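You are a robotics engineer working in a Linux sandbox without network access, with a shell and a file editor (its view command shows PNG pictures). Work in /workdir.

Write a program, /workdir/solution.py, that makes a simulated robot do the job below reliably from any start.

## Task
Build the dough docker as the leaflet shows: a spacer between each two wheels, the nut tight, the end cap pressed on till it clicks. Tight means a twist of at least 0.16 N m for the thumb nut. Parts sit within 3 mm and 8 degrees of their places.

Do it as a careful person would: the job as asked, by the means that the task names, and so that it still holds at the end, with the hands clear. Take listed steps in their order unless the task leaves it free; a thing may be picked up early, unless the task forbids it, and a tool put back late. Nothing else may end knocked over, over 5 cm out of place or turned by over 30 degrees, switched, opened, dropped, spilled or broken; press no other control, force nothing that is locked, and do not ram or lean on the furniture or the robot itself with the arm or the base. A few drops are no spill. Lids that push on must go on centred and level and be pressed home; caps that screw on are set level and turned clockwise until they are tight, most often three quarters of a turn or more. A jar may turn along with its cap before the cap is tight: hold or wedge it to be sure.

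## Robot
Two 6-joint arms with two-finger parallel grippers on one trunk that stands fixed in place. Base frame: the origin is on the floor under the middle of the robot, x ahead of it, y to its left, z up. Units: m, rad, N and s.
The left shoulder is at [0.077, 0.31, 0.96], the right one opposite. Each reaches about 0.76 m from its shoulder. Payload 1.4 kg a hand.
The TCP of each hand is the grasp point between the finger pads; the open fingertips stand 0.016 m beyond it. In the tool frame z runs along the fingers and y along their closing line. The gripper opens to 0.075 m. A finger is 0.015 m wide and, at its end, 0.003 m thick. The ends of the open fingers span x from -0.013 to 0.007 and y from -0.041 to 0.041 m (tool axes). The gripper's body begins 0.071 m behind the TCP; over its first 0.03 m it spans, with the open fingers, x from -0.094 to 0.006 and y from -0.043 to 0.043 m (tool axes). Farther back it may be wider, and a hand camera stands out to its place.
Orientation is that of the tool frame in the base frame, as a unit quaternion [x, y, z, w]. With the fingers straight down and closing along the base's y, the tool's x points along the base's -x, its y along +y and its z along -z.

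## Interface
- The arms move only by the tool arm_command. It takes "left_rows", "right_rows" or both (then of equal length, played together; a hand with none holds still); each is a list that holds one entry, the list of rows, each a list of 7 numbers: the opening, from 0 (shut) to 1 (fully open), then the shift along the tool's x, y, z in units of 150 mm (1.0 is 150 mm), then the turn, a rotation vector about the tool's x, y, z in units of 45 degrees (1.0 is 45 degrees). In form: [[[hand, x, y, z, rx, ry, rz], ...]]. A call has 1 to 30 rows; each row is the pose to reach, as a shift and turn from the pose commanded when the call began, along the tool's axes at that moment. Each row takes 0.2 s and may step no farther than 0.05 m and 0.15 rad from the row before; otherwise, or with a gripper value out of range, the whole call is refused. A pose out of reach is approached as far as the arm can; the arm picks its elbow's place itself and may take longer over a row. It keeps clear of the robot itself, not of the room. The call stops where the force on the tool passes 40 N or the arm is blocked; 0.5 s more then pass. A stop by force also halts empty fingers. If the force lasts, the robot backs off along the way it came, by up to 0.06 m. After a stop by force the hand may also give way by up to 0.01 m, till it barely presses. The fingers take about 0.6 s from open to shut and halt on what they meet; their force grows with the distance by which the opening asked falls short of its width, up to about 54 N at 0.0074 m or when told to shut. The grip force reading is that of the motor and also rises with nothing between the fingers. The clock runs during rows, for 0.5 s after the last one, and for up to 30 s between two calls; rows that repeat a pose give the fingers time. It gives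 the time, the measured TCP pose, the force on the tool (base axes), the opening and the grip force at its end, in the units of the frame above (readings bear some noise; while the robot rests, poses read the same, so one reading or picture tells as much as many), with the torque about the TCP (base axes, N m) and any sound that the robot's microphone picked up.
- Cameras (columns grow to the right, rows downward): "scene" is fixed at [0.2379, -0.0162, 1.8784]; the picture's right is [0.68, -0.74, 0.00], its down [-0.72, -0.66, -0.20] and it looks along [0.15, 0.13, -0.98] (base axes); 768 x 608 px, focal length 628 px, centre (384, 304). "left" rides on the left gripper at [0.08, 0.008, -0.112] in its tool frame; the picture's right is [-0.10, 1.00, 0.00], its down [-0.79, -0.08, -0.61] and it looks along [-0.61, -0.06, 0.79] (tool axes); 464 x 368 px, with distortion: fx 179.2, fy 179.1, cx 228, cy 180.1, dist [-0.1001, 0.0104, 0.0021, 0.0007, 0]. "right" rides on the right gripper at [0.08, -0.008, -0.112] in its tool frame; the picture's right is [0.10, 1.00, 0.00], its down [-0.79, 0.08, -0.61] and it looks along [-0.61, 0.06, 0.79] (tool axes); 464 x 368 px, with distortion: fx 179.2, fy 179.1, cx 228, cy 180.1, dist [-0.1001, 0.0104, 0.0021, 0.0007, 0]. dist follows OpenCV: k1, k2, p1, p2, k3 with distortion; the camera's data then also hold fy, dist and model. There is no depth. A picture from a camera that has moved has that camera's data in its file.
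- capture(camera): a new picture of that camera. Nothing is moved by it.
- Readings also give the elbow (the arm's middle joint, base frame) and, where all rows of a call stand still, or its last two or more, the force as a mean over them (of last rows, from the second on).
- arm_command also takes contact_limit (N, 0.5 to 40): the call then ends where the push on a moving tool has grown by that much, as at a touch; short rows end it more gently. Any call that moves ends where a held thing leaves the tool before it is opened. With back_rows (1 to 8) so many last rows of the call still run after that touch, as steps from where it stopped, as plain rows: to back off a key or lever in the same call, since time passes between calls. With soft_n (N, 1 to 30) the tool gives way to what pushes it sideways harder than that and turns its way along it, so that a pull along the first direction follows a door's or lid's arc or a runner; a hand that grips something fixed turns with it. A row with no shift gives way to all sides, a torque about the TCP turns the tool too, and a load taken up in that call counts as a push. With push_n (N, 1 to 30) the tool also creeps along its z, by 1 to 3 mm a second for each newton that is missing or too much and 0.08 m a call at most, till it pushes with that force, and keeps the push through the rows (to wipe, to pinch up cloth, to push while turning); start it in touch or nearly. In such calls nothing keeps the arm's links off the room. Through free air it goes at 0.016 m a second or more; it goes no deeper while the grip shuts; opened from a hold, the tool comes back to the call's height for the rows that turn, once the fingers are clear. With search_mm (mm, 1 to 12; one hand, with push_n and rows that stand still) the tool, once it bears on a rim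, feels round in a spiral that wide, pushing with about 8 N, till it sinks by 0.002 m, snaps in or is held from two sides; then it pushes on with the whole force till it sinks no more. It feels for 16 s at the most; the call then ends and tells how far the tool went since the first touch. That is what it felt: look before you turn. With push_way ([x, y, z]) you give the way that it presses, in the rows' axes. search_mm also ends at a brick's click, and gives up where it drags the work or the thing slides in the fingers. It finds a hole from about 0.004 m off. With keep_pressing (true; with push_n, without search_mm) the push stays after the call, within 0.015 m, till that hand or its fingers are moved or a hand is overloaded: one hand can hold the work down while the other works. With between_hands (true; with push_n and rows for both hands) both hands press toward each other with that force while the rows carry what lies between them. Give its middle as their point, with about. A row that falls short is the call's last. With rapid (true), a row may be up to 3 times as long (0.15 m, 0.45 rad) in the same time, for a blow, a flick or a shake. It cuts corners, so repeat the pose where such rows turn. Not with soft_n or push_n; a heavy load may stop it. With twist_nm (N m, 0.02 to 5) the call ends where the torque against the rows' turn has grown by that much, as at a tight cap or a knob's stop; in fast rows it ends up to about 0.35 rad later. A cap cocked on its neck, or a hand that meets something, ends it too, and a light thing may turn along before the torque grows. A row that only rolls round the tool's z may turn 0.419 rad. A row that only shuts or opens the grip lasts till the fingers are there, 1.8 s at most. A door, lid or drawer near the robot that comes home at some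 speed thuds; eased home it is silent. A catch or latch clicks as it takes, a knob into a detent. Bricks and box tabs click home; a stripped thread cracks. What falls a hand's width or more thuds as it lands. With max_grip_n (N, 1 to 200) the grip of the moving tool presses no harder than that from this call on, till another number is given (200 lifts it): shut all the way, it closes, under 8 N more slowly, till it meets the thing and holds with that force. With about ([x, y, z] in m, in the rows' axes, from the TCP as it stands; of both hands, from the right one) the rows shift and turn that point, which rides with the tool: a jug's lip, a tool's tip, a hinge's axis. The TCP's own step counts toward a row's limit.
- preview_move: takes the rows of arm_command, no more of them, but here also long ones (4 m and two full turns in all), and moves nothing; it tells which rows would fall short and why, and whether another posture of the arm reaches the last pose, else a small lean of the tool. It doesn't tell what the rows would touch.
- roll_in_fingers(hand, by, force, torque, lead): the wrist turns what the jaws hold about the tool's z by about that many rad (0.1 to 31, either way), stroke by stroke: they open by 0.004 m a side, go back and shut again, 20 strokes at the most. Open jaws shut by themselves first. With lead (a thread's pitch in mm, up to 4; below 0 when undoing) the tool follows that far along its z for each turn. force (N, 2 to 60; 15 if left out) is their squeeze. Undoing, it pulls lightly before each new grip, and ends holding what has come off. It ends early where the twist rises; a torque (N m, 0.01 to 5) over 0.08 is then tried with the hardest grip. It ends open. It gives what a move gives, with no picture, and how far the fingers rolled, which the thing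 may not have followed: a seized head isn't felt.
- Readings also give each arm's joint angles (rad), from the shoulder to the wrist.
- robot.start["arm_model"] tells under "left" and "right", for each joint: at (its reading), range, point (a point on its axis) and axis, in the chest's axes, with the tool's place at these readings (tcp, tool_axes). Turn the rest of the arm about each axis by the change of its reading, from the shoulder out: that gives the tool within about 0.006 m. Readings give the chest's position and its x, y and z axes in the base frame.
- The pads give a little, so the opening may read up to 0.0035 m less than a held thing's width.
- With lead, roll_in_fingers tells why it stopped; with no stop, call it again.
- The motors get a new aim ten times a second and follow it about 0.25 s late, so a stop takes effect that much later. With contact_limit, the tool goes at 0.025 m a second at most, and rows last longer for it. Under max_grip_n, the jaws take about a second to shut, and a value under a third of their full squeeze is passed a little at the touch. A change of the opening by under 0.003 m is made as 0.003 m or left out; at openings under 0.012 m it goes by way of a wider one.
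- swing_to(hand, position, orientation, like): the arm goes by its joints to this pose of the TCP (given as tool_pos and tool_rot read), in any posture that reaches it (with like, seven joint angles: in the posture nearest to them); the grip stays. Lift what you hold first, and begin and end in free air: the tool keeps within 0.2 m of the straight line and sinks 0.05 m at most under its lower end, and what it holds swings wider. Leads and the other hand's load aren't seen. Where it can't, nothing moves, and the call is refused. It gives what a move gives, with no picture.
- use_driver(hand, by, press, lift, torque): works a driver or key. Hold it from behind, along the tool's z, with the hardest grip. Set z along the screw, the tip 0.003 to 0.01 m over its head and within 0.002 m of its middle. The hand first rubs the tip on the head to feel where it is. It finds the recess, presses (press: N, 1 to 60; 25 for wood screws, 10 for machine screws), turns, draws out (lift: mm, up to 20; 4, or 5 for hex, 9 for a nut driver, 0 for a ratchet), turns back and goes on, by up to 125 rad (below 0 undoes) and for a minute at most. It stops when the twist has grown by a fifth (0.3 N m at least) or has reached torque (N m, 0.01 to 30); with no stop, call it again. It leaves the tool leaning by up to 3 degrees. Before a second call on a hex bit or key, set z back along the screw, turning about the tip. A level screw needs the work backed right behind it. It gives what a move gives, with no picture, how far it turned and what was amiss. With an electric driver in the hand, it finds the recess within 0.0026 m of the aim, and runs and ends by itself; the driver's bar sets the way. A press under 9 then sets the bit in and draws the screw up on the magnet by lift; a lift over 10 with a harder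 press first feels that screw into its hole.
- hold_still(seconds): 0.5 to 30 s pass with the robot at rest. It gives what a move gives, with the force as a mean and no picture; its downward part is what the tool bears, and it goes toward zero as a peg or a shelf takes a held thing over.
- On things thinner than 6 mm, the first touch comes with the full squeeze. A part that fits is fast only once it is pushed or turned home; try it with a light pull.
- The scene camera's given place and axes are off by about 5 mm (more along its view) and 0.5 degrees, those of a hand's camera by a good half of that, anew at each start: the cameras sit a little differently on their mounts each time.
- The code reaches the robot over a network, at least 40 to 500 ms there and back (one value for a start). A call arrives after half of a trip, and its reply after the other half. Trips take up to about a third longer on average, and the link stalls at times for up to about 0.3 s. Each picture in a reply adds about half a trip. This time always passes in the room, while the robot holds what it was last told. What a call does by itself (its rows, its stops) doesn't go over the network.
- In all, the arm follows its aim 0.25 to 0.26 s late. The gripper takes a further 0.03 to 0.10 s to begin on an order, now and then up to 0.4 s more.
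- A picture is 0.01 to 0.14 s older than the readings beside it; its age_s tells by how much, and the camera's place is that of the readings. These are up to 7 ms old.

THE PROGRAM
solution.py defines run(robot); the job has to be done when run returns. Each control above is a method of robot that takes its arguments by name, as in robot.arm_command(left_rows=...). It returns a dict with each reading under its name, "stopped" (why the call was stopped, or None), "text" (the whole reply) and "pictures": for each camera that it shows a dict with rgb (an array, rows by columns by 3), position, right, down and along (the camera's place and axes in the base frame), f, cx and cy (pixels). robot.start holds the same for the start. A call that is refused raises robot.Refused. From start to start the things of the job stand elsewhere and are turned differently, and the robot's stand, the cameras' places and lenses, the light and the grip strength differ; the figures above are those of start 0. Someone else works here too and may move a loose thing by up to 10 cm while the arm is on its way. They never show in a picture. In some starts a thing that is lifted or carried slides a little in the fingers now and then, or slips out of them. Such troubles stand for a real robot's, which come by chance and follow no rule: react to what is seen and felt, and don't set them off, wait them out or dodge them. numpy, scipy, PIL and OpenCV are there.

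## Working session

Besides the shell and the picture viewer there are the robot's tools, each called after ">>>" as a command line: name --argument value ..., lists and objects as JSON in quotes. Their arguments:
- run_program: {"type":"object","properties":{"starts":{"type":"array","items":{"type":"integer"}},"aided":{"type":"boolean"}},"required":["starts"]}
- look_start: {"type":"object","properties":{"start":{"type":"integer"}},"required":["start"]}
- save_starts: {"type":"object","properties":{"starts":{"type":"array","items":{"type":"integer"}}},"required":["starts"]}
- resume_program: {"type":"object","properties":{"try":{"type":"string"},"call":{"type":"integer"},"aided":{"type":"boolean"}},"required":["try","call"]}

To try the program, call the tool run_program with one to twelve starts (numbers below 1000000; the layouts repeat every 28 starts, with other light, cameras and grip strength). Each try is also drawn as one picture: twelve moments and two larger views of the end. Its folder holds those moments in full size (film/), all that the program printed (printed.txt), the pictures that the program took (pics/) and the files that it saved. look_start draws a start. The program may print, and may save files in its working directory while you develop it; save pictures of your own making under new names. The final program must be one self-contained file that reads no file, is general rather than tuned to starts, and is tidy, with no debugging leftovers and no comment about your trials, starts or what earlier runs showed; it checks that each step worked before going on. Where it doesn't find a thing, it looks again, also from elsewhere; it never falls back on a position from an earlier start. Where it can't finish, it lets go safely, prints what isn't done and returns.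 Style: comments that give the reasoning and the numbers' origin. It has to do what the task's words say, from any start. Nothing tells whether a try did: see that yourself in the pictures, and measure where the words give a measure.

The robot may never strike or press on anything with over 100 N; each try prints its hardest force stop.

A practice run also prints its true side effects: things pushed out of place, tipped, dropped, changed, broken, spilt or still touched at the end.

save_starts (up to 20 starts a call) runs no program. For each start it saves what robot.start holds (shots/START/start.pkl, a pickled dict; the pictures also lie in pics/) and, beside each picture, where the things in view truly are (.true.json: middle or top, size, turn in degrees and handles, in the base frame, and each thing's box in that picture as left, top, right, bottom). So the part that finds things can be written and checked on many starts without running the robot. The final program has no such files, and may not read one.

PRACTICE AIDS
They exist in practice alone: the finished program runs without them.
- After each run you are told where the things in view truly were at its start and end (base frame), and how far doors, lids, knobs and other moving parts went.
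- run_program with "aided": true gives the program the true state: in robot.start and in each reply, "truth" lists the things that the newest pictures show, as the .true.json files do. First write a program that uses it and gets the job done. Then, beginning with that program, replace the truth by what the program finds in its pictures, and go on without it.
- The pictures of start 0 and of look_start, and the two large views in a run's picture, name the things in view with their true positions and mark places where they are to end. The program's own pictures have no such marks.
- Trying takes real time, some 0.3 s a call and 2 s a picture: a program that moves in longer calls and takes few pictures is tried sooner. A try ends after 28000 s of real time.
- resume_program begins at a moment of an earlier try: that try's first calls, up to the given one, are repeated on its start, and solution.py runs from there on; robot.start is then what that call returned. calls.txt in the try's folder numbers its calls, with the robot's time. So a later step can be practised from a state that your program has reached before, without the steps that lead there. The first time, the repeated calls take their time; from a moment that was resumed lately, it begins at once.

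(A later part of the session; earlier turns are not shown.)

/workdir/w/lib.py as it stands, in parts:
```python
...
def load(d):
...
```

>>> run_program --starts '[560311,476090,270155,486915,122312,611763,555776,9012,622845,123930,571574,654873]'

```text
start 560311: the program ran to its end; ended at 676 s after 402 calls; force stops 0; side effects: none; picture: runs/035_start560311/film.png
truly, at the start (base frame, m): brass bush middle [0.599, 0.263, 0.744], turned -83.0 degrees; pin wheel middle [0.479, 0.525, 0.744], turned -11.0 degrees; blue spacer middle [0.552, 0.314, 0.744], turned -39.0 degrees; pin wheel middle [0.345, 0.567, 0.744], turned 19.0 degrees; blue spacer middle [0.524, 0.355, 0.744], turned -72.0 degrees; pin wheel middle [0.425, 0.448, 0.744], turned 25.0 degrees; blue spacer middle [0.576, 0.227, 0.744], turned 48.0 degrees; pin wheel middle [0.232, 0.502, 0.744], turned 51.0 degrees; blue spacer middle [0.493, 0.235, 0.744], turned 39.0 degrees; pin wheel middle [0.378, 0.319, 0.744], turned 65.0 degrees; blue spacer middle [0.445, 0.164, 0.744], turned 75.0 degrees; pin wheel middle [0.168, 0.439, 0.744], turned 73.0 degrees; blue spacer middle [0.345, 0.237, 0.744], turned 116.0 degrees; pin wheel middle [0.298, 0.416, 0.744], turned 133.0 degrees; brass bush middle [0.522, 0.142, 0.744], turned 16.0 degrees; thumb nut middle [0.588, 0.41, 0.746], turned 31.0 degrees
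truly, at the end (base frame, m): brass bush middle [0.44, 0.366, 0.884], turned -67.0 degrees; pin wheel middle [0.44, 0.367, 0.842], turned 12.0 degrees; pin wheel middle [0.44, 0.366, 0.774], turned -25.0 degrees; blue spacer middle [0.44, 0.366, 0.867], turned -18.0 degrees; pin wheel middle [0.44, 0.366, 0.858], turned 84.0 degrees; pin wheel middle [0.44, 0.367, 0.825], turned -26.0 degrees; pin wheel middle [0.44, 0.367, 0.791], turned 65.0 degrees; pin wheel middle [0.44, 0.366, 0.875], turned 11.0 degrees; pin wheel middle [0.44, 0.366, 0.808], turned 85.0 degrees; thumb nut middle [0.44, 0.367, 0.895], turned -18.0 degrees; red end cap middle [0.44, 0.367, 0.911], turned 33.0 degrees; docker frame middle [0.494, 0.421, 0.832], turned -44.0 degrees; leaflet middle [0.546, 0.692, 0.873], turned -46.0 degrees; pink box lid flap middle [0.107, 0.626, 0.741], turned to 0.0 degrees (shut 90.0, open 0.0); doughnut middle [0.211, 0.782, 0.753], turned -41.0 degrees; pink box left lid wing middle [0.105, 0.757, 0.741], turned to 0.0 degrees (shut 90.0, open 0.0)
truly, parts that move: pink box lid flap turns from 90 (shut) to 0 (open) degrees: 0 at the start, 0 to 0 on the way, 0 at the end; pink box left lid wing turns from 90 (shut) to 0 (open) degrees: 0 at the start, 0 to 0 on the way, 0 at the end
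The dough docker is built.

start 476090: the program ran to its end; ended at 797 s after 425 calls; force stops 0; side effects: none; picture: runs/035_start476090/film.png
truly, at the start (base frame, m): brass bush middle [0.725, 0.009, 0.744], turned 22.0 degrees; pin wheel middle [0.608, 0.28, 0.744], turned -84.0 degrees; blue spacer middle [0.509, 0.035, 0.744], turned -36.0 degrees; pin wheel middle [0.507, 0.304, 0.744], turned -76.0 degrees; blue spacer middle [0.418, 0.116, 0.744], turned 74.0 degrees; pin wheel middle [0.554, 0.176, 0.744], turned -23.0 degrees; blue spacer middle [0.424, -0.073, 0.744], turned 8.0 degrees; pin wheel middle [0.424, 0.307, 0.744], turned -8.0 degrees; blue spacer middle [0.519, -0.066, 0.744], turned 41.0 degrees; pin wheel middle [0.435, 0.208, 0.744], turned 10.0 degrees; blue spacer middle [0.348, 0.072, 0.744], turned 44.0 degrees; pin wheel middle [0.336, 0.349, 0.744], turned 22.0 degrees; blue spacer middle [0.296, -0.008, 0.744], turned 55.0 degrees; pin wheel middle [0.32, 0.218, 0.744], turned 41.0 degrees; brass bush middle [0.399, 0.045, 0.744], turned 179.0 degrees; thumb nut middle [0.627, -0.029, 0.746], turned 10.0 degrees
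truly, at the end (base frame, m): brass bush middle [0.47, 0.098, 0.884], turned 40.0 degrees; pin wheel middle [0.47, 0.098, 0.875], turned -133.0 degrees; pin wheel middle [0.469, 0.098, 0.842], turned -97.0 degrees; pin wheel middle [0.47, 0.098, 0.858], turned -25.0 degrees; pin wheel middle [0.47, 0.098, 0.774], turned -26.0 degrees; pin wheel middle [0.469, 0.098, 0.825], turned 10.0 degrees; pin wheel middle [0.47, 0.098, 0.808], turned -29.0 degrees; pin wheel middle [0.47, 0.098, 0.791], turned 45.0 degrees; thumb nut middle [0.469, 0.098, 0.895], turned 31.0 degrees; red end cap middle [0.469, 0.098, 0.911], turned 14.0 degrees; cooling rack middle [0.54, -0.43, 0.879], turned -90.0 degrees; pink box lid flap middle [0.418, 0.517, 0.741], turned to 0.0 degrees (shut 90.0, open 0.0); pink box right lid wing middle [0.326, 0.611, 0.741], turned to 0.0 degrees (shut 90.0, open 0.0); pink box lid middle [0.418, 0.614, 0.741], turned to 0.0 degrees (shut 90.0, open 0.0); pink box left lid wing middle [0.51, 0.611, 0.741], turned to 0.0 degrees (shut 90.0, open 0.0); pink box right back ear middle [0.316, 0.717, 0.741], turned to 0.0 degrees (shut 90.0, open 0.0)
truly, parts that move: pink box lid flap turns from 90 (shut) to 0 (open) degrees: 0 at the start, 0 to 0 on the way, 0 at the end; pink box right lid wing turns from 90 (shut) to 0 (open) degrees: 0 at the start, 0 to 0 on the way, 0 at the end; pink box lid turns from 90 (shut) to 0 (open) degrees: 0 at the start, 0 to 0 on the way, 0 at the end; pink box left lid wing turns from 90 (shut) to 0 (open) degrees: 0 at the start, 0 to 0 on the way, 0 at the end; pink box right back ear turns from 90 (shut) to 0 (open) degrees: 0 at the start, 0 to 0 on the way, 0 at the end
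The dough docker is built.

start 270155: the program ran to its end; ended at 859 s after 407 calls; force stops 0; side effects: none; picture: runs/035_start270155/film.png
truly, at the start (base frame, m): brass bush middle [0.399, 0.037, 0.744], turned -40.0 degrees; pin wheel middle [0.602, 0.226, 0.744], turned -68.0 degrees; blue spacer middle [0.591, -0.185, 0.744], turned 105.0 degrees; pin wheel middle [0.505, 0.261, 0.744], turned -42.0 degrees; blue spacer middle [0.449, -0.107, 0.744], turned -113.0 degrees; pin wheel middle [0.549, 0.12, 0.744], turned -22.0 degrees; blue spacer middle [0.43, -0.178, 0.744], turned -47.0 degrees; pin wheel middle [0.417, 0.274, 0.744], turned -7.0 degrees; blue spacer middle [0.423, -0.022, 0.744], turned 36.0 degrees; pin wheel middle [0.425, 0.156, 0.744], turned 14.0 degrees; blue spacer middle [0.37, -0.109, 0.744], turned 37.0 degrees; pin wheel middle [0.327, 0.275, 0.744], turned 23.0 degrees; blue spacer middle [0.348, -0.04, 0.744], turned 45.0 degrees; pin wheel middle [0.33, 0.042, 0.744], turned 64.0 degrees; brass bush middle [0.43, 0.088, 0.744], turned 94.0 degrees; thumb nut middle [0.509, -0.016, 0.746], turned -22.0 degrees
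truly, at the end (base frame, m): pin wheel middle [0.47, 0.049, 0.858], turned -103.0 degrees; blue spacer middle [0.47, 0.049, 0.867], turned 168.0 degrees; pin wheel middle [0.47, 0.049, 0.842], turned -68.0 degrees; blue spacer middle [0.47, 0.05, 0.816], turned -84.0 degrees; pin wheel middle [0.47, 0.049, 0.875], turned 6.0 degrees; blue spacer middle [0.471, 0.049, 0.85], turned -23.0 degrees; pin wheel middle [0.471, 0.05, 0.808], turned -30.0 degrees; blue spacer middle [0.47, 0.049, 0.833], turned 36.0 degrees; pin wheel middle [0.471, 0.05, 0.825], turned 9.0 degrees; pin wheel middle [0.47, 0.049, 0.774], turned 3.0 degrees; pin wheel middle [0.47, 0.049, 0.791], turned 73.0 degrees; brass bush middle [0.47, 0.049, 0.884], turned 106.0 degrees; thumb nut middle [0.47, 0.05, 0.895], turned -38.0 degrees; red end cap middle [0.47, 0.05, 0.911], turned 1.0 degrees; cooling rack middle [0.54, -0.48, 0.879], turned -90.0 degrees; doughnut middle [0.602, 0.504, 0.753], turned -86.0 degrees
The dough docker is built.

start 486915: the program ran to its end; ended at 955 s after 441 calls; force stops 0; side effects: none; picture: runs/035_start486915/film.png
truly, at the start (base frame, m): brass bush middle [0.706, -0.204, 0.744], turned 97.0 degrees; pin wheel middle [0.643, 0.18, 0.744], turned -54.0 degrees; blue spacer middle [0.545, -0.177, 0.744], turned -69.0 degrees; pin wheel middle [0.55, 0.184, 0.744], turned -46.0 degrees; blue spacer middle [0.579, -0.12, 0.744], turned -15.0 degrees; pin wheel middle [0.612, 0.082, 0.744], turned -6.0 degrees; blue spacer middle [0.542, -0.239, 0.744], turned 4.0 degrees; pin wheel middle [0.465, 0.209, 0.744], turned -2.0 degrees; blue spacer middle [0.415, -0.017, 0.744], turned 40.0 degrees; pin wheel middle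 [0.527, 0.069, 0.744], turned 10.0 degrees; blue spacer middle [0.409, -0.141, 0.744], turned 49.0 degrees; pin wheel middle [0.375, 0.2, 0.744], turned 48.0 degrees; blue spacer middle [0.356, -0.023, 0.744], turned 104.0 degrees; pin wheel middle [0.378, 0.055, 0.744], turned 84.0 degrees; brass bush middle [0.446, -0.215, 0.744], turned -141.0 degrees; thumb nut middle [0.584, -0.067, 0.746], turned 4.0 degrees
truly, at the end (base frame, m): brass bush middle [0.519, -0.002, 0.884], turned 127.0 degrees; pin wheel middle [0.52, -0.002, 0.842], turned -67.0 degrees; blue spacer middle [0.519, -0.002, 0.833], turned -45.0 degrees; pin wheel middle [0.519, -0.002, 0.825], turned -68.0 degrees; blue spacer middle [0.52, -0.002, 0.85], turned 3.0 degrees; pin wheel middle [0.52, -0.002, 0.858], turned 39.0 degrees; blue spacer middle [0.52, -0.002, 0.867], turned 66.0 degrees; pin wheel middle [0.52, -0.002, 0.791], turned -30.0 degrees; pin wheel middle [0.52, -0.002, 0.875], turned 79.0 degrees; pin wheel middle [0.519, -0.002, 0.774], turned 44.0 degrees; pin wheel middle [0.52, -0.002, 0.808], turned 70.0 degrees; thumb nut middle [0.519, -0.002, 0.895], turned -9.0 degrees; red end cap middle [0.519, -0.002, 0.911], turned 27.0 degrees; pink box right lid wing middle [0.376, 0.511, 0.741], turned to 0.0 degrees (shut 90.0, open 0.0); pink box right back ear middle [0.366, 0.617, 0.741], turned to 0.0 degrees (shut 90.0, open 0.0); pink box lid middle [0.468, 0.514, 0.741], turned to 0.0 degrees (shut 90.0, open 0.0)
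truly, parts that move: pink box right lid wing turns from 90 (shut) to 0 (open) degrees: 0 at the start, 0 to 0 on the way, 0 at the end; pink box right back ear turns from 90 (shut) to 0 (open) degrees: 0 at the start, 0 to 0 on the way, 0 at the end; pink box lid turns from 90 (shut) to 0 (open) degrees: 0 at the start, 0 to 0 on the way, 0 at the end
The dough docker is built.

start 122312: the program ran to its end; ended at 887 s after 399 calls; force stops 0; side effects: none; picture: runs/035_start122312/film.png
truly, at the start (base frame, m): brass bush middle [0.531, -0.133, 0.744], turned 116.0 degrees; pin wheel middle [0.588, 0.111, 0.744], turned -66.0 degrees; blue spacer middle [0.446, -0.177, 0.744], turned -78.0 degrees; pin wheel middle [0.532, 0.217, 0.744], turned -30.0 degrees; blue spacer middle [0.473, -0.121, 0.744], turned -28.0 degrees; pin wheel middle [0.5, 0.094, 0.744], turned -24.0 degrees; blue spacer middle [0.389, -0.157, 0.744], turned 17.0 degrees; pin wheel middle [0.433, 0.232, 0.744], turned -3.0 degrees; blue spacer middle [0.394, -0.067, 0.744], turned -21.0 degrees; pin wheel middle [0.419, 0.132, 0.744], turned 1.0 degrees; blue spacer middle [0.313, -0.201, 0.744], turned 18.0 degrees; pin wheel middle [0.33, 0.184, 0.744], turned 42.0 degrees; blue spacer middle [0.438, -0.229, 0.744], turned 52.0 degrees; pin wheel middle [0.343, 0.099, 0.744], turned 86.0 degrees; brass bush middle [0.519, -0.048, 0.744], turned -24.0 degrees; thumb nut middle [0.59, -0.076, 0.746], turned 12.0 degrees
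truly, at the end (base frame, m): pin wheel middle [0.47, -0.001, 0.875], turned -70.0 degrees; pin wheel middle [0.47, -0.002, 0.858], turned -83.0 degrees; blue spacer middle [0.47, -0.001, 0.85], turned -9.0 degrees; pin wheel middle [0.47, -0.002, 0.842], turned -36.0 degrees; pin wheel middle [0.469, -0.001, 0.791], turned -35.0 degrees; pin wheel middle [0.47, -0.001, 0.825], turned 2.0 degrees; pin wheel middle [0.469, -0.001, 0.774], turned 39.0 degrees; blue spacer middle [0.47, -0.002, 0.867], turned 94.0 degrees; pin wheel middle [0.469, -0.001, 0.808], turned 69.0 degrees; brass bush middle [0.47, -0.001, 0.884], turned -70.0 degrees; thumb nut middle [0.47, -0.001, 0.895], turned 14.0 degrees; red end cap middle [0.47, -0.001, 0.911], turned 174.0 degrees; cooling rack middle [0.54, -0.53, 0.879], turned -90.0 degrees; pink box right lid wing middle [0.326, 0.511, 0.741], turned to 0.0 degrees (shut 90.0, open 0.0); pink box lid middle [0.418, 0.514, 0.741], turned to 0.0 degrees (shut 90.0, open 0.0); pink box lid flap middle [0.418, 0.417, 0.741], turned to 0.0 degrees (shut 90.0, open 0.0)
truly, parts that move: pink box right lid wing turns from 90 (shut) to 0 (open) degrees: 0 at the start, 0 to 0 on the way, 0 at the end; pink box lid turns from 90 (shut) to 0 (open) degrees: 0 at the start, 0 to 0 on the way, 0 at the end; pink box lid flap turns from 90 (shut) to 0 (open) degrees: 0 at the start, 0 to 0 on the way, 0 at the end
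The dough docker is built.

start 611763: the program ran to its end; ended at 903 s after 421 calls; force stops 0; side effects: none; picture: runs/035_start611763/film.png
truly, at the start (base frame, m): brass bush middle [0.393, 0.017, 0.744], turned -118.0 degrees; pin wheel middle [0.645, 0.08, 0.744], turned -98.0 degrees; blue spacer middle [0.508, -0.191, 0.744], turned -136.0 degrees; pin wheel middle [0.573, 0.237, 0.744], turned -26.0 degrees; blue spacer middle [0.534, -0.125, 0.744], turned -28.0 degrees; pin wheel middle [0.555, 0.132, 0.744], turned -31.0 degrees; blue spacer middle [0.348, -0.056, 0.744], turned -21.0 degrees; pin wheel middle [0.486, 0.242, 0.744], turned -5.0 degrees; blue spacer middle [0.41, -0.028, 0.744], turned 27.0 degrees; pin wheel middle [0.469, 0.115, 0.744], turned 9.0 degrees; blue spacer middle [0.511, -0.054, 0.744], turned 66.0 degrees; pin wheel middle [0.384, 0.226, 0.744], turned 37.0 degrees; blue spacer middle [0.335, -0.115, 0.744], turned 19.0 degrees; pin wheel middle [0.375, 0.102, 0.744], turned 61.0 degrees; brass bush middle [0.454, -0.017, 0.744], turned 171.0 degrees; thumb nut middle [0.598, -0.067, 0.746], turned 1.0 degrees
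truly, at the end (base frame, m): pin wheel middle [0.521, -0.002, 0.875], turned -102.0 degrees; pin wheel middle [0.521, -0.002, 0.858], turned -66.0 degrees; blue spacer middle [0.521, -0.002, 0.85], turned -19.0 degrees; pin wheel middle [0.521, -0.002, 0.841], turned -28.0 degrees; pin wheel middle [0.521, -0.002, 0.791], turned -38.0 degrees; pin wheel middle [0.521, -0.002, 0.808], turned 5.0 degrees; blue spacer middle [0.521, -0.002, 0.867], turned 24.0 degrees; pin wheel middle [0.521, -0.002, 0.774], turned 6.0 degrees; pin wheel middle [0.521, -0.002, 0.825], turned 81.0 degrees; brass bush middle [0.521, -0.002, 0.884], turned -167.0 degrees; thumb nut middle [0.521, -0.002, 0.895], turned -1.0 degrees; red end cap middle [0.521, -0.002, 0.911], turned 56.0 degrees; pink box right lid wing middle [0.376, 0.511, 0.741], turned to 0.0 degrees (shut 90.0, open 0.0); pink box lid flap middle [0.468, 0.417, 0.741], turned to 0.0 degrees (shut 90.0, open 0.0); pink box lid middle [0.468, 0.514, 0.741], turned to 0.0 degrees (shut 90.0, open 0.0); cooling rack middle [0.59, -0.53, 0.879], turned -90.0 degrees
truly, parts that move: pink box right lid wing turns from 90 (shut) to 0 (open) degrees: 0 at the start, 0 to 0 on the way, 0 at the end; pink box lid flap turns from 90 (shut) to 0 (open) degrees: 0 at the start, 0 to 0 on the way, 0 at the end; pink box lid turns from 90 (shut) to 0 (open) degrees: 0 at the start, 0 to 0 on the way, 0 at the end
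The dough docker is built.

start 555776: the program ran to its end; ended at 920 s after 489 calls; force stops 0; side effects: none; picture: runs/035_start555776/film.png
truly, at the start (base frame, m): brass bush middle [0.376, 0.029, 0.744], turned 170.0 degrees; pin wheel middle [0.643, 0.226, 0.744], turned -79.0 degrees; blue spacer middle [0.61, -0.009, 0.744], turned -25.0 degrees; pin wheel middle [0.554, 0.26, 0.744], turned -39.0 degrees; blue spacer middle [0.507, -0.064, 0.744], turned 115.0 degrees; pin wheel middle [0.582, 0.117, 0.744], turned -9.0 degrees; blue spacer middle [0.491, 0.0, 0.744], turned 0.0 degrees; pin wheel middle [0.465, 0.259, 0.744], turned -2.0 degrees; blue spacer middle [0.502, -0.137, 0.744], turned 18.0 degrees; pin wheel middle [0.489, 0.138, 0.744], turned 16.0 degrees; blue spacer middle [0.426, 0.014, 0.744], turned 22.0 degrees; pin wheel middle [0.373, 0.264, 0.744], turned 36.0 degrees; blue spacer middle [0.393, -0.093, 0.744], turned 35.0 degrees; pin wheel middle [0.372, 0.153, 0.744], turned 75.0 degrees; brass bush middle [0.57, -0.184, 0.744], turned -1.0 degrees; thumb nut middle [0.588, -0.077, 0.746], turned 8.0 degrees
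truly, at the end (base frame, m): pin wheel middle [0.521, 0.049, 0.858], turned -104.0 degrees; blue spacer middle [0.521, 0.049, 0.85], turned -50.0 degrees; pin wheel middle [0.521, 0.049, 0.842], turned -63.0 degrees; blue spacer middle [0.521, 0.049, 0.833], turned 126.0 degrees; pin wheel middle [0.521, 0.049, 0.875], turned 46.0 degrees; blue spacer middle [0.521, 0.049, 0.867], turned -50.0 degrees; pin wheel middle [0.52, 0.049, 0.808], turned -24.0 degrees; pin wheel middle [0.521, 0.049, 0.825], turned 10.0 degrees; pin wheel middle [0.52, 0.049, 0.774], turned 6.0 degrees; pin wheel middle [0.521, 0.049, 0.791], turned 80.0 degrees; brass bush middle [0.521, 0.049, 0.884], turned 65.0 degrees; thumb nut middle [0.521, 0.049, 0.895], turned 26.0 degrees; red end cap middle [0.521, 0.049, 0.911], turned -29.0 degrees; cooling rack middle [0.59, -0.48, 0.879], turned -90.0 degrees; doughnut middle [0.652, 0.504, 0.753], turned -86.0 degrees
truly, parts that move: pink box right lid wing turns from 90 (shut) to 0 (open) degrees: 0 at the start, 0 to 0 on the way, 0 at the end; pink box lid flap turns from 90 (shut) to 0 (open) degrees: 0 at the start, 0 to 0 on the way, 0 at the end
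The dough docker is built.

start 9012: the program ran to its end; ended at 743 s after 394 calls; force stops 0; side effects: none; picture: runs/035_start9012/film.png
truly, at the start (base frame, m): brass bush middle [0.488, -0.049, 0.744], turned 58.0 degrees; pin wheel middle [0.604, 0.068, 0.744], turned -57.0 degrees; blue spacer middle [0.471, -0.21, 0.744], turned -52.0 degrees; pin wheel middle [0.567, 0.218, 0.744], turned -65.0 degrees; blue spacer middle [0.406, -0.004, 0.744], turned -62.0 degrees; pin wheel middle [0.512, 0.121, 0.744], turned -10.0 degrees; blue spacer middle [0.401, -0.163, 0.744], turned -53.0 degrees; pin wheel middle [0.455, 0.238, 0.744], turned -10.0 degrees; blue spacer middle [0.406, -0.086, 0.744], turned 35.0 degrees; pin wheel middle [0.423, 0.114, 0.744], turned 26.0 degrees; blue spacer middle [0.467, -0.113, 0.744], turned 9.0 degrees; pin wheel middle [0.346, 0.265, 0.744], turned 44.0 degrees; blue spacer middle [0.37, -0.216, 0.744], turned 82.0 degrees; pin wheel middle [0.32, 0.125, 0.744], turned 74.0 degrees; brass bush middle [0.529, -0.124, 0.744], turned -37.0 degrees; thumb nut middle [0.666, -0.093, 0.746], turned 10.0 degrees
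truly, at the end (base frame, m): brass bush middle [0.471, 0.0, 0.884], turned 4.0 degrees; pin wheel middle [0.471, 0.0, 0.875], turned -37.0 degrees; blue spacer middle [0.47, 0.0, 0.833], turned -31.0 degrees; pin wheel middle [0.471, 0.0, 0.858], turned -106.0 degrees; blue spacer middle [0.471, -0.001, 0.867], turned -42.0 degrees; pin wheel middle [0.47, 0.0, 0.825], turned -40.0 degrees; blue spacer middle [0.47, 0.0, 0.8], turned -40.0 degrees; pin wheel middle [0.471, 0.0, 0.791], turned -55.0 degrees; blue spacer middle [0.47, 0.0, 0.816], turned 38.0 degrees; pin wheel middle [0.47, 0.0, 0.842], turned -4.0 degrees; blue spacer middle [0.47, 0.0, 0.85], turned 16.0 degrees; pin wheel middle [0.47, 0.0, 0.808], turned -4.0 degrees; blue spacer middle [0.471, -0.001, 0.783], turned 101.0 degrees; pin wheel middle [0.47, 0.0, 0.774], turned 71.0 degrees; thumb nut middle [0.47, -0.001, 0.895], turned 4.0 degrees; cooling rack middle [0.54, -0.53, 0.879], turned -90.0 degrees
The dough docker is built.

start 622845: the program ran to its end; ended at 759 s after 420 calls; force stops 0; side effects: none; picture: runs/035_start622845/film.png
truly, at the start (base frame, m): brass bush middle [0.291, -0.196, 0.744], turned -102.0 degrees; pin wheel middle [0.59, 0.107, 0.744], turned -96.0 degrees; blue spacer middle [0.542, -0.21, 0.744], turned -42.0 degrees; pin wheel middle [0.539, 0.204, 0.744], turned -53.0 degrees; blue spacer middle [0.48, -0.135, 0.744], turned -46.0 degrees; pin wheel middle [0.5, 0.094, 0.744], turned -24.0 degrees; blue spacer middle [0.408, -0.202, 0.744], turned -12.0 degrees; pin wheel middle [0.435, 0.224, 0.744], turned -20.0 degrees; blue spacer middle [0.443, -0.059, 0.744], turned -59.0 degrees; pin wheel middle [0.413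, 0.098, 0.744], turned 15.0 degrees; blue spacer middle [0.466, -0.238, 0.744], turned 82.0 degrees; pin wheel middle [0.347, 0.199, 0.744], turned 9.0 degrees; blue spacer middle [0.334, -0.073, 0.744], turned 57.0 degrees; pin wheel middle [0.368, 0.003, 0.744], turned 88.0 degrees; brass bush middle [0.527, -0.132, 0.744], turned -127.0 degrees; thumb nut middle [0.567, -0.076, 0.746], turned -23.0 degrees
truly, at the end (base frame, m): brass bush middle [0.47, -0.002, 0.884], turned -62.0 degrees; pin wheel middle [0.47, -0.002, 0.858], turned -111.0 degrees; blue spacer middle [0.47, -0.002, 0.833], turned -16.0 degrees; pin wheel middle [0.47, -0.002, 0.842], turned -67.0 degrees; pin wheel middle [0.469, -0.002, 0.825], turned -39.0 degrees; pin wheel middle [0.469, -0.001, 0.774], turned -41.0 degrees; blue spacer middle [0.47, -0.002, 0.85], turned -76.0 degrees; pin wheel middle [0.469, -0.002, 0.791], turned -9.0 degrees; blue spacer middle [0.47, -0.002, 0.867], turned 100.0 degrees; pin wheel middle [0.47, -0.002, 0.875], turned 1.0 degrees; pin wheel middle [0.47, -0.002, 0.808], turned 74.0 degrees; thumb nut middle [0.469, -0.001, 0.895], turned -9.0 degrees; red end cap middle [0.469, -0.001, 0.911], turned 45.0 degrees; cooling rack middle [0.54, -0.53, 0.879], turned -90.0 degrees; pink box right lid wing middle [0.326, 0.511, 0.741], turned to 0.0 degrees (shut 90.0, open 0.0); pink box lid middle [0.418, 0.514, 0.741], turned to 0.0 degrees (shut 90.0, open 0.0)
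truly, parts that move: pink box right lid wing turns from 90 (shut) to 0 (open) degrees: 0 at the start, 0 to 0 on the way, 0 at the end; pink box lid turns from 90 (shut) to 0 (open) degrees: 0 at the start, 0 to 0 on the way, 0 at the end
The dough docker is built.

start 123930: the program ran to its end; ended at 809 s after 396 calls; force stops 0; side effects: none; picture: runs/035_start123930/film.png
truly, at the start (base frame, m): brass bush middle [0.614, -0.178, 0.744], turned 80.0 degrees; pin wheel middle [0.603, 0.126, 0.744], turned -76.0 degrees; blue spacer middle [0.559, -0.002, 0.744], turned -94.0 degrees; pin wheel middle [0.536, 0.253, 0.744], turned -51.0 degrees; blue spacer middle [0.538, -0.13, 0.744], turned -12.0 degrees; pin wheel middle [0.51, 0.148, 0.744], turned -26.0 degrees; blue spacer middle [0.455, -0.143, 0.744], turned -46.0 degrees; pin wheel middle [0.441, 0.318, 0.744], turned 4.0 degrees; blue spacer middle [0.391, -0.02, 0.744], turned -17.0 degrees; pin wheel middle [0.411, 0.122, 0.744], turned 8.0 degrees; blue spacer middle [0.322, -0.111, 0.744], turned 36.0 degrees; pin wheel middle [0.327, 0.255, 0.744], turned 28.0 degrees; blue spacer middle [0.309, 0.036, 0.744], turned 19.0 degrees; pin wheel middle [0.314, 0.131, 0.744], turned 58.0 degrees; brass bush middle [0.54, -0.054, 0.744], turned 37.0 degrees; thumb nut middle [0.655, -0.049, 0.746], turned -32.0 degrees
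truly, at the end (base frame, m): brass bush middle [0.472, 0.048, 0.884], turned 133.0 degrees; pin wheel middle [0.472, 0.049, 0.875], turned -61.0 degrees; pin wheel middle [0.472, 0.048, 0.858], turned -67.0 degrees; pin wheel middle [0.471, 0.049, 0.842], turned -31.0 degrees; pin wheel middle [0.472, 0.049, 0.774], turned -31.0 degrees; pin wheel middle [0.472, 0.049, 0.791], turned 6.0 degrees; pin wheel middle [0.472, 0.049, 0.825], turned 1.0 degrees; pin wheel middle [0.472, 0.049, 0.808], turned 79.0 degrees; thumb nut middle [0.472, 0.049, 0.895], turned -12.0 degrees; red end cap middle [0.472, 0.049, 0.911], turned 8.0 degrees; cooling rack middle [0.54, -0.48, 0.879], turned -90.0 degrees; doughnut middle [0.602, 0.504, 0.753], turned -86.0 degrees
truly, parts that move: pink box lid flap turns from 90 (shut) to 0 (open) degrees: 0 at the start, 0 to 0 on the way, 0 at the end; pink box right lid wing turns from 90 (shut) to 0 (open) degrees: 0 at the start, 0 to 0 on the way, 0 at the end
The dough docker is built.

start 571574: the program ran to its end; ended at 769 s after 399 calls; force stops 0; side effects: none; picture: runs/035_start571574/film.png
truly, at the start (base frame, m): brass bush middle [0.361, -0.23, 0.744], turned 95.0 degrees; pin wheel middle [0.587, 0.082, 0.744], turned -60.0 degrees; blue spacer middle [0.581, -0.225, 0.744], turned -80.0 degrees; pin wheel middle [0.594, 0.213, 0.744], turned -31.0 degrees; blue spacer middle [0.504, -0.152, 0.744], turned -123.0 degrees; pin wheel middle [0.5, 0.094, 0.744], turned -24.0 degrees; blue spacer middle [0.437, -0.214, 0.744], turned -25.0 degrees; pin wheel middle [0.424, 0.252, 0.744], turned -24.0 degrees; blue spacer middle [0.39, -0.104, 0.744], turned -8.0 degrees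; pin wheel middle [0.415, 0.119, 0.744], turned 20.0 degrees; blue spacer middle [0.466, -0.052, 0.744], turned -133.0 degrees; pin wheel middle [0.316, 0.205, 0.744], turned 35.0 degrees; blue spacer middle [0.293, -0.089, 0.744], turned 29.0 degrees; pin wheel middle [0.318, 0.012, 0.744], turned 77.0 degrees; brass bush middle [0.423, 0.01, 0.744], turned -16.0 degrees; thumb nut middle [0.535, -0.058, 0.746], turned -23.0 degrees
truly, at the end (base frame, m): pin wheel middle [0.47, -0.001, 0.875], turned -45.0 degrees; blue spacer middle [0.47, -0.001, 0.85], turned -39.0 degrees; pin wheel middle [0.47, -0.001, 0.858], turned -72.0 degrees; blue spacer middle [0.47, -0.001, 0.833], turned -102.0 degrees; pin wheel middle [0.469, -0.001, 0.825], turned -39.0 degrees; pin wheel middle [0.469, -0.001, 0.841], turned -35.0 degrees; pin wheel middle [0.469, -0.001, 0.791], turned -3.0 degrees; blue spacer middle [0.47, -0.001, 0.867], turned 171.0 degrees; pin wheel middle [0.47, -0.001, 0.808], turned 35.0 degrees; pin wheel middle [0.469, -0.001, 0.774], turned 73.0 degrees; brass bush middle [0.47, -0.001, 0.884], turned 27.0 degrees; thumb nut middle [0.469, -0.001, 0.895], turned -59.0 degrees; red end cap middle [0.469, -0.001, 0.911], turned 5.0 degrees; cooling rack middle [0.54, -0.53, 0.879], turned -90.0 degrees; pink box lid middle [0.418, 0.514, 0.741], turned to 0.0 degrees (shut 90.0, open 0.0); pink box lid flap middle [0.418, 0.417, 0.741], turned to 0.0 degrees (shut 90.0, open 0.0)
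truly, parts that move: pink box lid turns from 90 (shut) to 0 (open) degrees: 0 at the start, 0 to 0 on the way, 0 at the end; pink box lid flap turns from 90 (shut) to 0 (open) degrees: 0 at the start, 0 to 0 on the way, 0 at the end
The dough docker is built.

start 654873: the program ran to its end; ended at 714 s after 413 calls; force stops 1, the hardest at 40 N; side effects: none; picture: runs/035_start654873/film.png
truly, at the start (base frame, m): brass bush middle [0.525, 0.057, 0.744], turned 160.0 degrees; pin wheel middle [0.583, 0.275, 0.744], turned -93.0 degrees; blue spacer middle [0.485, -0.049, 0.744], turned -27.0 degrees; pin wheel middle [0.502, 0.361, 0.744], turned -54.0 degrees; blue spacer middle [0.546, 0.006, 0.744], turned -27.0 degrees; pin wheel middle [0.397, 0.148, 0.744], turned -21.0 degrees; blue spacer middle [0.45, 0.048, 0.744], turned -20.0 degrees; pin wheel middle [0.415, 0.359, 0.744], turned -2.0 degrees; blue spacer middle [0.417, -0.017, 0.744], turned 5.0 degrees; pin wheel middle [0.486, 0.248, 0.744], turned 12.0 degrees; blue spacer middle [0.323, -0.004, 0.744], turned 68.0 degrees; pin wheel middle [0.323, 0.367, 0.744], turned 48.0 degrees; blue spacer middle [0.316, 0.067, 0.744], turned 19.0 degrees; pin wheel middle [0.345, 0.257, 0.744], turned 49.0 degrees; brass bush middle [0.576, -0.045, 0.744], turned 108.0 degrees; thumb nut middle [0.59, 0.092, 0.746], turned -18.0 degrees
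truly, at the end (base frame, m): pin wheel middle [0.471, 0.148, 0.842], turned -127.0 degrees; blue spacer middle [0.471, 0.148, 0.85], turned -6.0 degrees; pin wheel middle [0.471, 0.148, 0.858], turned -47.0 degrees; blue spacer middle [0.471, 0.148, 0.867], turned -11.0 degrees; pin wheel middle [0.471, 0.148, 0.774], turned -19.0 degrees; blue spacer middle [0.471, 0.149, 0.816], turned -9.0 degrees; pin wheel middle [0.471, 0.148, 0.808], turned -18.0 degrees; blue spacer middle [0.471, 0.148, 0.833], turned 26.0 degrees; pin wheel middle [0.471, 0.148, 0.825], turned 18.0 degrees; pin wheel middle [0.471, 0.148, 0.875], turned -16.0 degrees; pin wheel middle [0.471, 0.148, 0.791], turned 53.0 degrees; brass bush middle [0.471, 0.148, 0.884], turned 125.0 degrees; thumb nut middle [0.471, 0.149, 0.895], turned -43.0 degrees; red end cap middle [0.471, 0.149, 0.911], turned 55.0 degrees; cooling rack middle [0.54, -0.38, 0.879], turned -90.0 degrees; pink box lid flap middle [0.418, 0.567, 0.741], turned to 0.0 degrees (shut 90.0, open 0.0)
truly, parts that move: pink box lid flap turns from 90 (shut) to 0 (open) degrees: 0 at the start, 0 to 0 on the way, 0 at the end
The dough docker is built.
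```

```bash
cd /workdir/runs; ls 035_start9012 035_start9012/film; ls 035_start9012/pics | tail -6; tail -14 035_start9012/calls.txt | cut -c1-260; echo; grep -n -i -B6 -A8 "force" 035_start654873/calls.txt | cut -c1-240 | head -60
```

```text
035_start9012:
calls.txt
film
film.png
pics
printed.txt
solution.py

035_start9012/film:
00_0s.png
01_38s.png
02_61s.png
03_98s.png
04_128s.png
05_180s.png
06_229s.png
07_319s.png
08_394s.png
09_546s.png
10_641s.png
11_743s.png
428_right.json
428_right.png
431_right.json
431_right.png
443_right.json
443_right.png
381 724.5 s capture
382 726.9 s arm_command
383 727.9 s arm_command
384 728.9 s arm_command
385 729.9 s arm_command
386 730.9 s arm_command
387 732.1 s arm_command
388 733.3 s arm_command
389 734.5 s arm_command
390 735.8 s arm_command
391 737.0 s arm_command
392 738.1 s arm_command
393 738.2 s capture
394 742.9 s arm_command
```

View /workdir/runs/035_start9012/film.png

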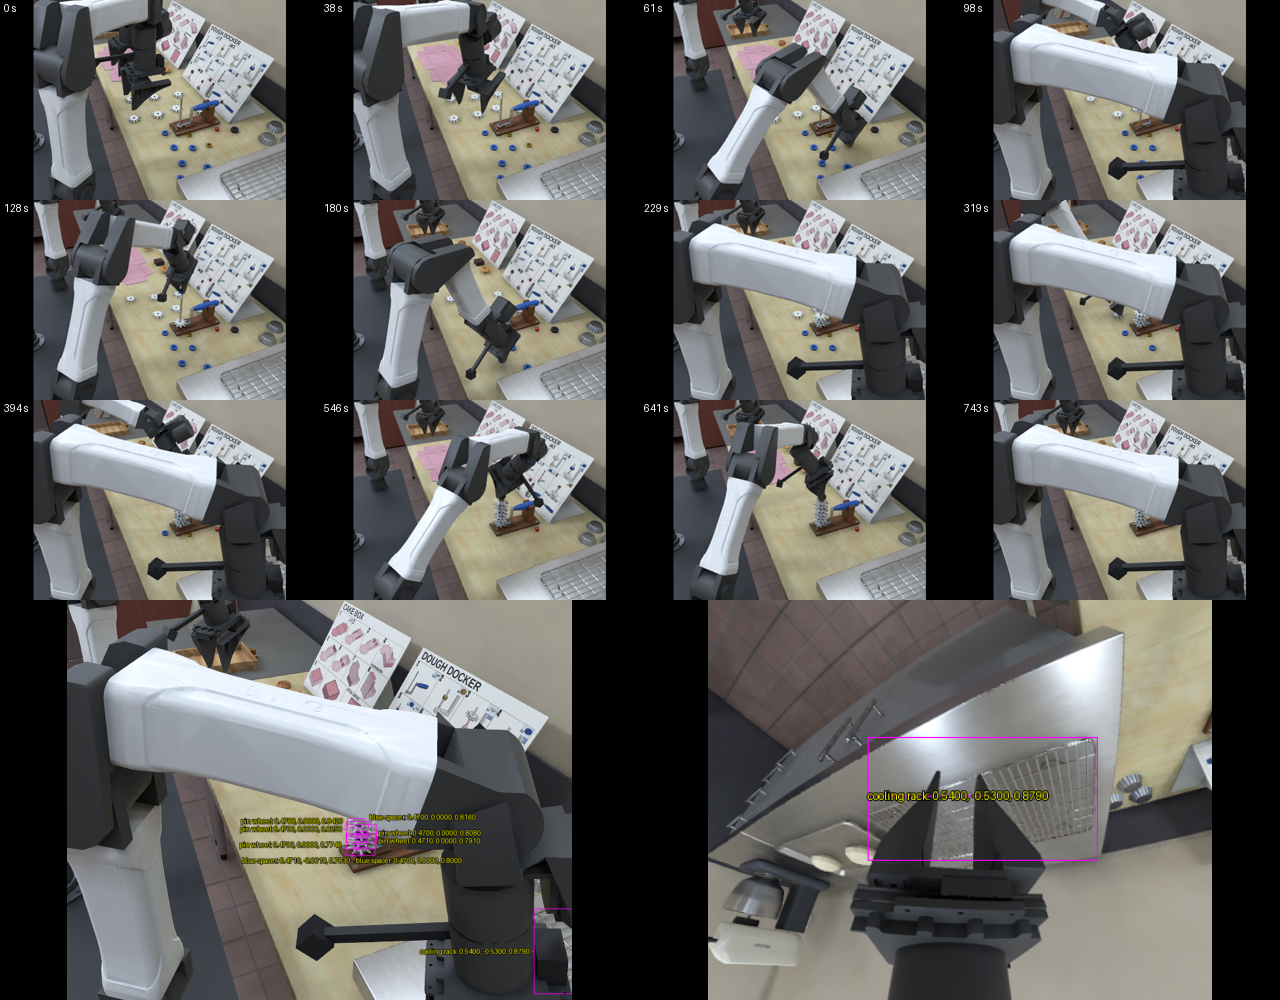

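```bash
cd /workdir/runs; python3 - <<'EOF'
import cv2,glob,numpy as np
out=[]
for d in sorted(glob.glob('035_*')):
    f=sorted(p for p in glob.glob(d+'/pics/*.png') if 'scene' not in p)[-1]
    im=cv2.resize(cv2.imread(f)[100:240,160:300],None,fx=2.3,fy=2.3,interpolation=cv2.INTER_CUBIC)
    cv2.putText(im,d[9:],(4,18),0,0.6,(0,0,255),2); out.append(im)
cv2.imwrite('/workdir/w/v.jpg',np.vstack([np.hstack(out[i:i+4]) for i in (0,4,8)]))
EOF
cat 035_start654873/printed.txt; grep -v -E "arm_command$|capture$" 035_start654873/calls.txt | head
```

```text
The dough docker is built.
2 3.8 s swing_to
4 7.9 s swing_to
157 241.3 s swing_to
381 664.7 s swing_to
390 677.9 s swing_to
```

View /workdir/w/v.jpg

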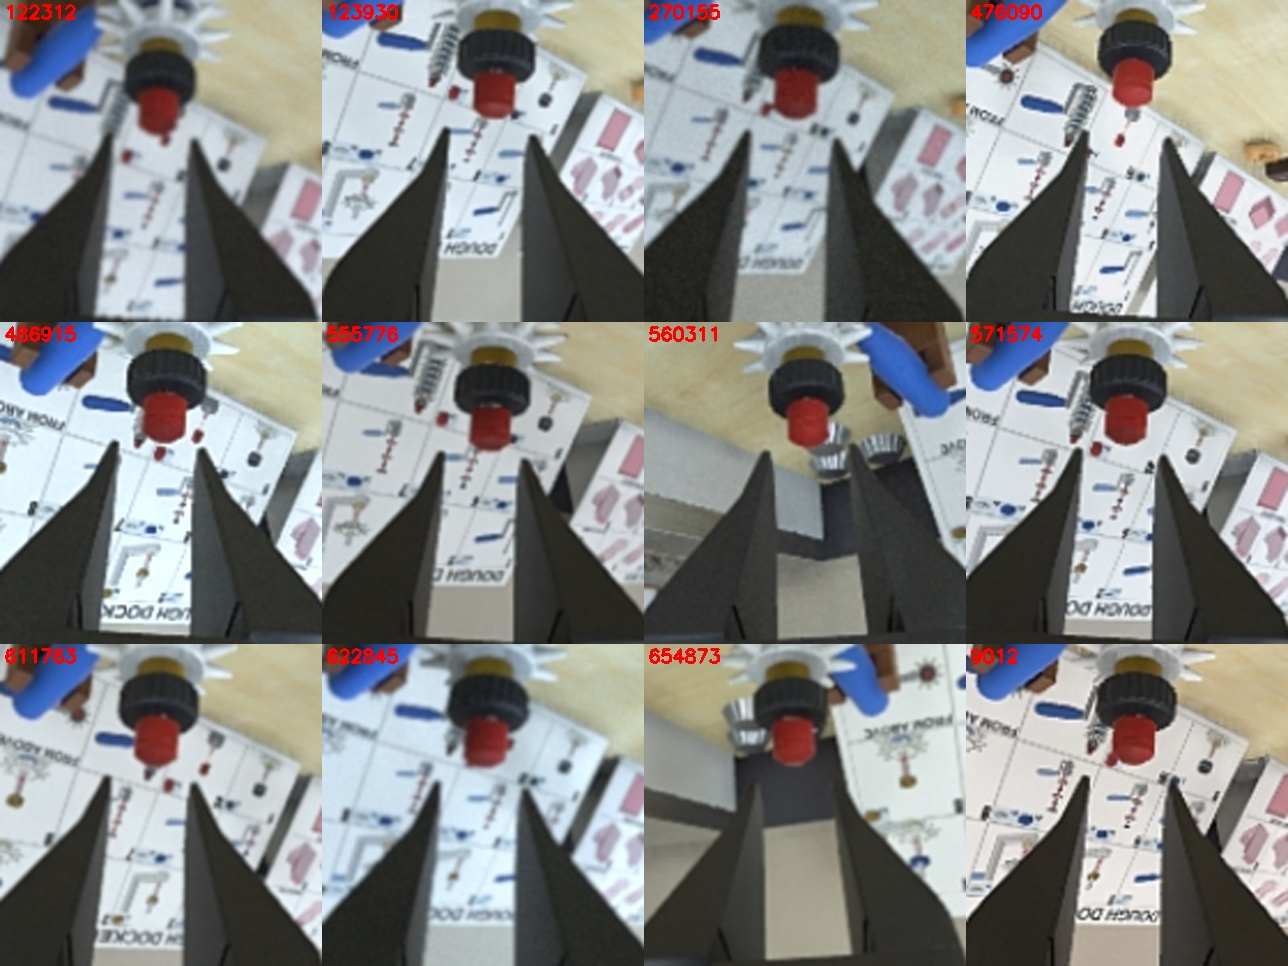

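```bash
cd /workdir/runs/035_start654873; sed -n 128,162p calls.txt | tr '\n' ';'; echo; python3 - <<'EOF'
import cv2,glob,json,numpy as np,os
fs=sorted(glob.glob('pics/*.png'))
caps=[int(l.split()[0]) for l in open('calls.txt') if 'capture' in l]
print(len(fs),len(caps),fs[:4])
fs=fs[len(fs)-len(caps):]
out=[]
for f,c in zip(fs,caps):
    if 132<=c<=162:
        j=json.load(open(f[:-4]+'.json')); print(c,f,np.round(j['position'],3))
        im=cv2.resize(cv2.imread(f)[80:250,145:315],None,fx=1.9,fy=1.9,interpolation=cv2.INTER_CUBIC)
        cv2.putText(im,'%d %s'%(c,f[9:-4]),(4,18),0,0.6,(0,0,255),2); out.append(im)
while len(out)%4: out.append(out[0]*0)
cv2.imwrite('/workdir/w/v.jpg',np.vstack([np.hstack(out[i:i+4]) for i in range(0,len(out),4)]))
EOF
```

```text
128 205.9 s arm_command;129 206.0 s capture;130 207.7 s arm_command;131 207.8 s capture;132 209.5 s arm_command;133 210.9 s arm_command;134 211.0 s capture;135 212.7 s arm_command;136 216.4 s arm_command;137 216.6 s capture;138 218.8 s arm_command;139 218.9 s capture;140 221.0 s arm_command;141 221.1 s capture;142 223.0 s arm_command;143 224.7 s arm_command;144 225.9 s arm_command;145 227.1 s arm_command;146 227.2 s capture;147 231.0 s arm_command;148 231.1 s capture;149 232.8 s arm_command;150 232.8 s capture;151 234.7 s arm_command;152 235.8 s arm_command;153 237.0 s arm_command;154 238.3 s arm_command;155 238.4 s capture;156 240.5 s arm_command;157 241.3 s swing_to;158 244.8 s arm_command;159 244.9 s capture;160 246.6 s arm_command;161 248.6 s arm_command;162 248.7 s capture;
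113 110 ['pics/000_left.png', 'pics/000_right.png', 'pics/000_scene.png', 'pics/006_scene.png']
134 pics/162_left.png [0.34  0.124 0.804]
137 pics/165_left.png [0.345 0.206 0.982]
139 pics/168_left.png [0.346 0.206 0.982]
141 pics/170_left.png [0.345 0.203 0.982]
146 pics/175_left.png [0.344 0.204 0.991]
148 pics/178_left.png [0.376 0.327 0.826]
150 pics/180_left.png [0.372 0.332 0.824]
155 pics/185_left.png [0.366 0.331 0.828]
159 pics/190_left.png [0.369 0.312 0.82 ]
162 pics/193_left.png [0.368 0.31  0.807]
```

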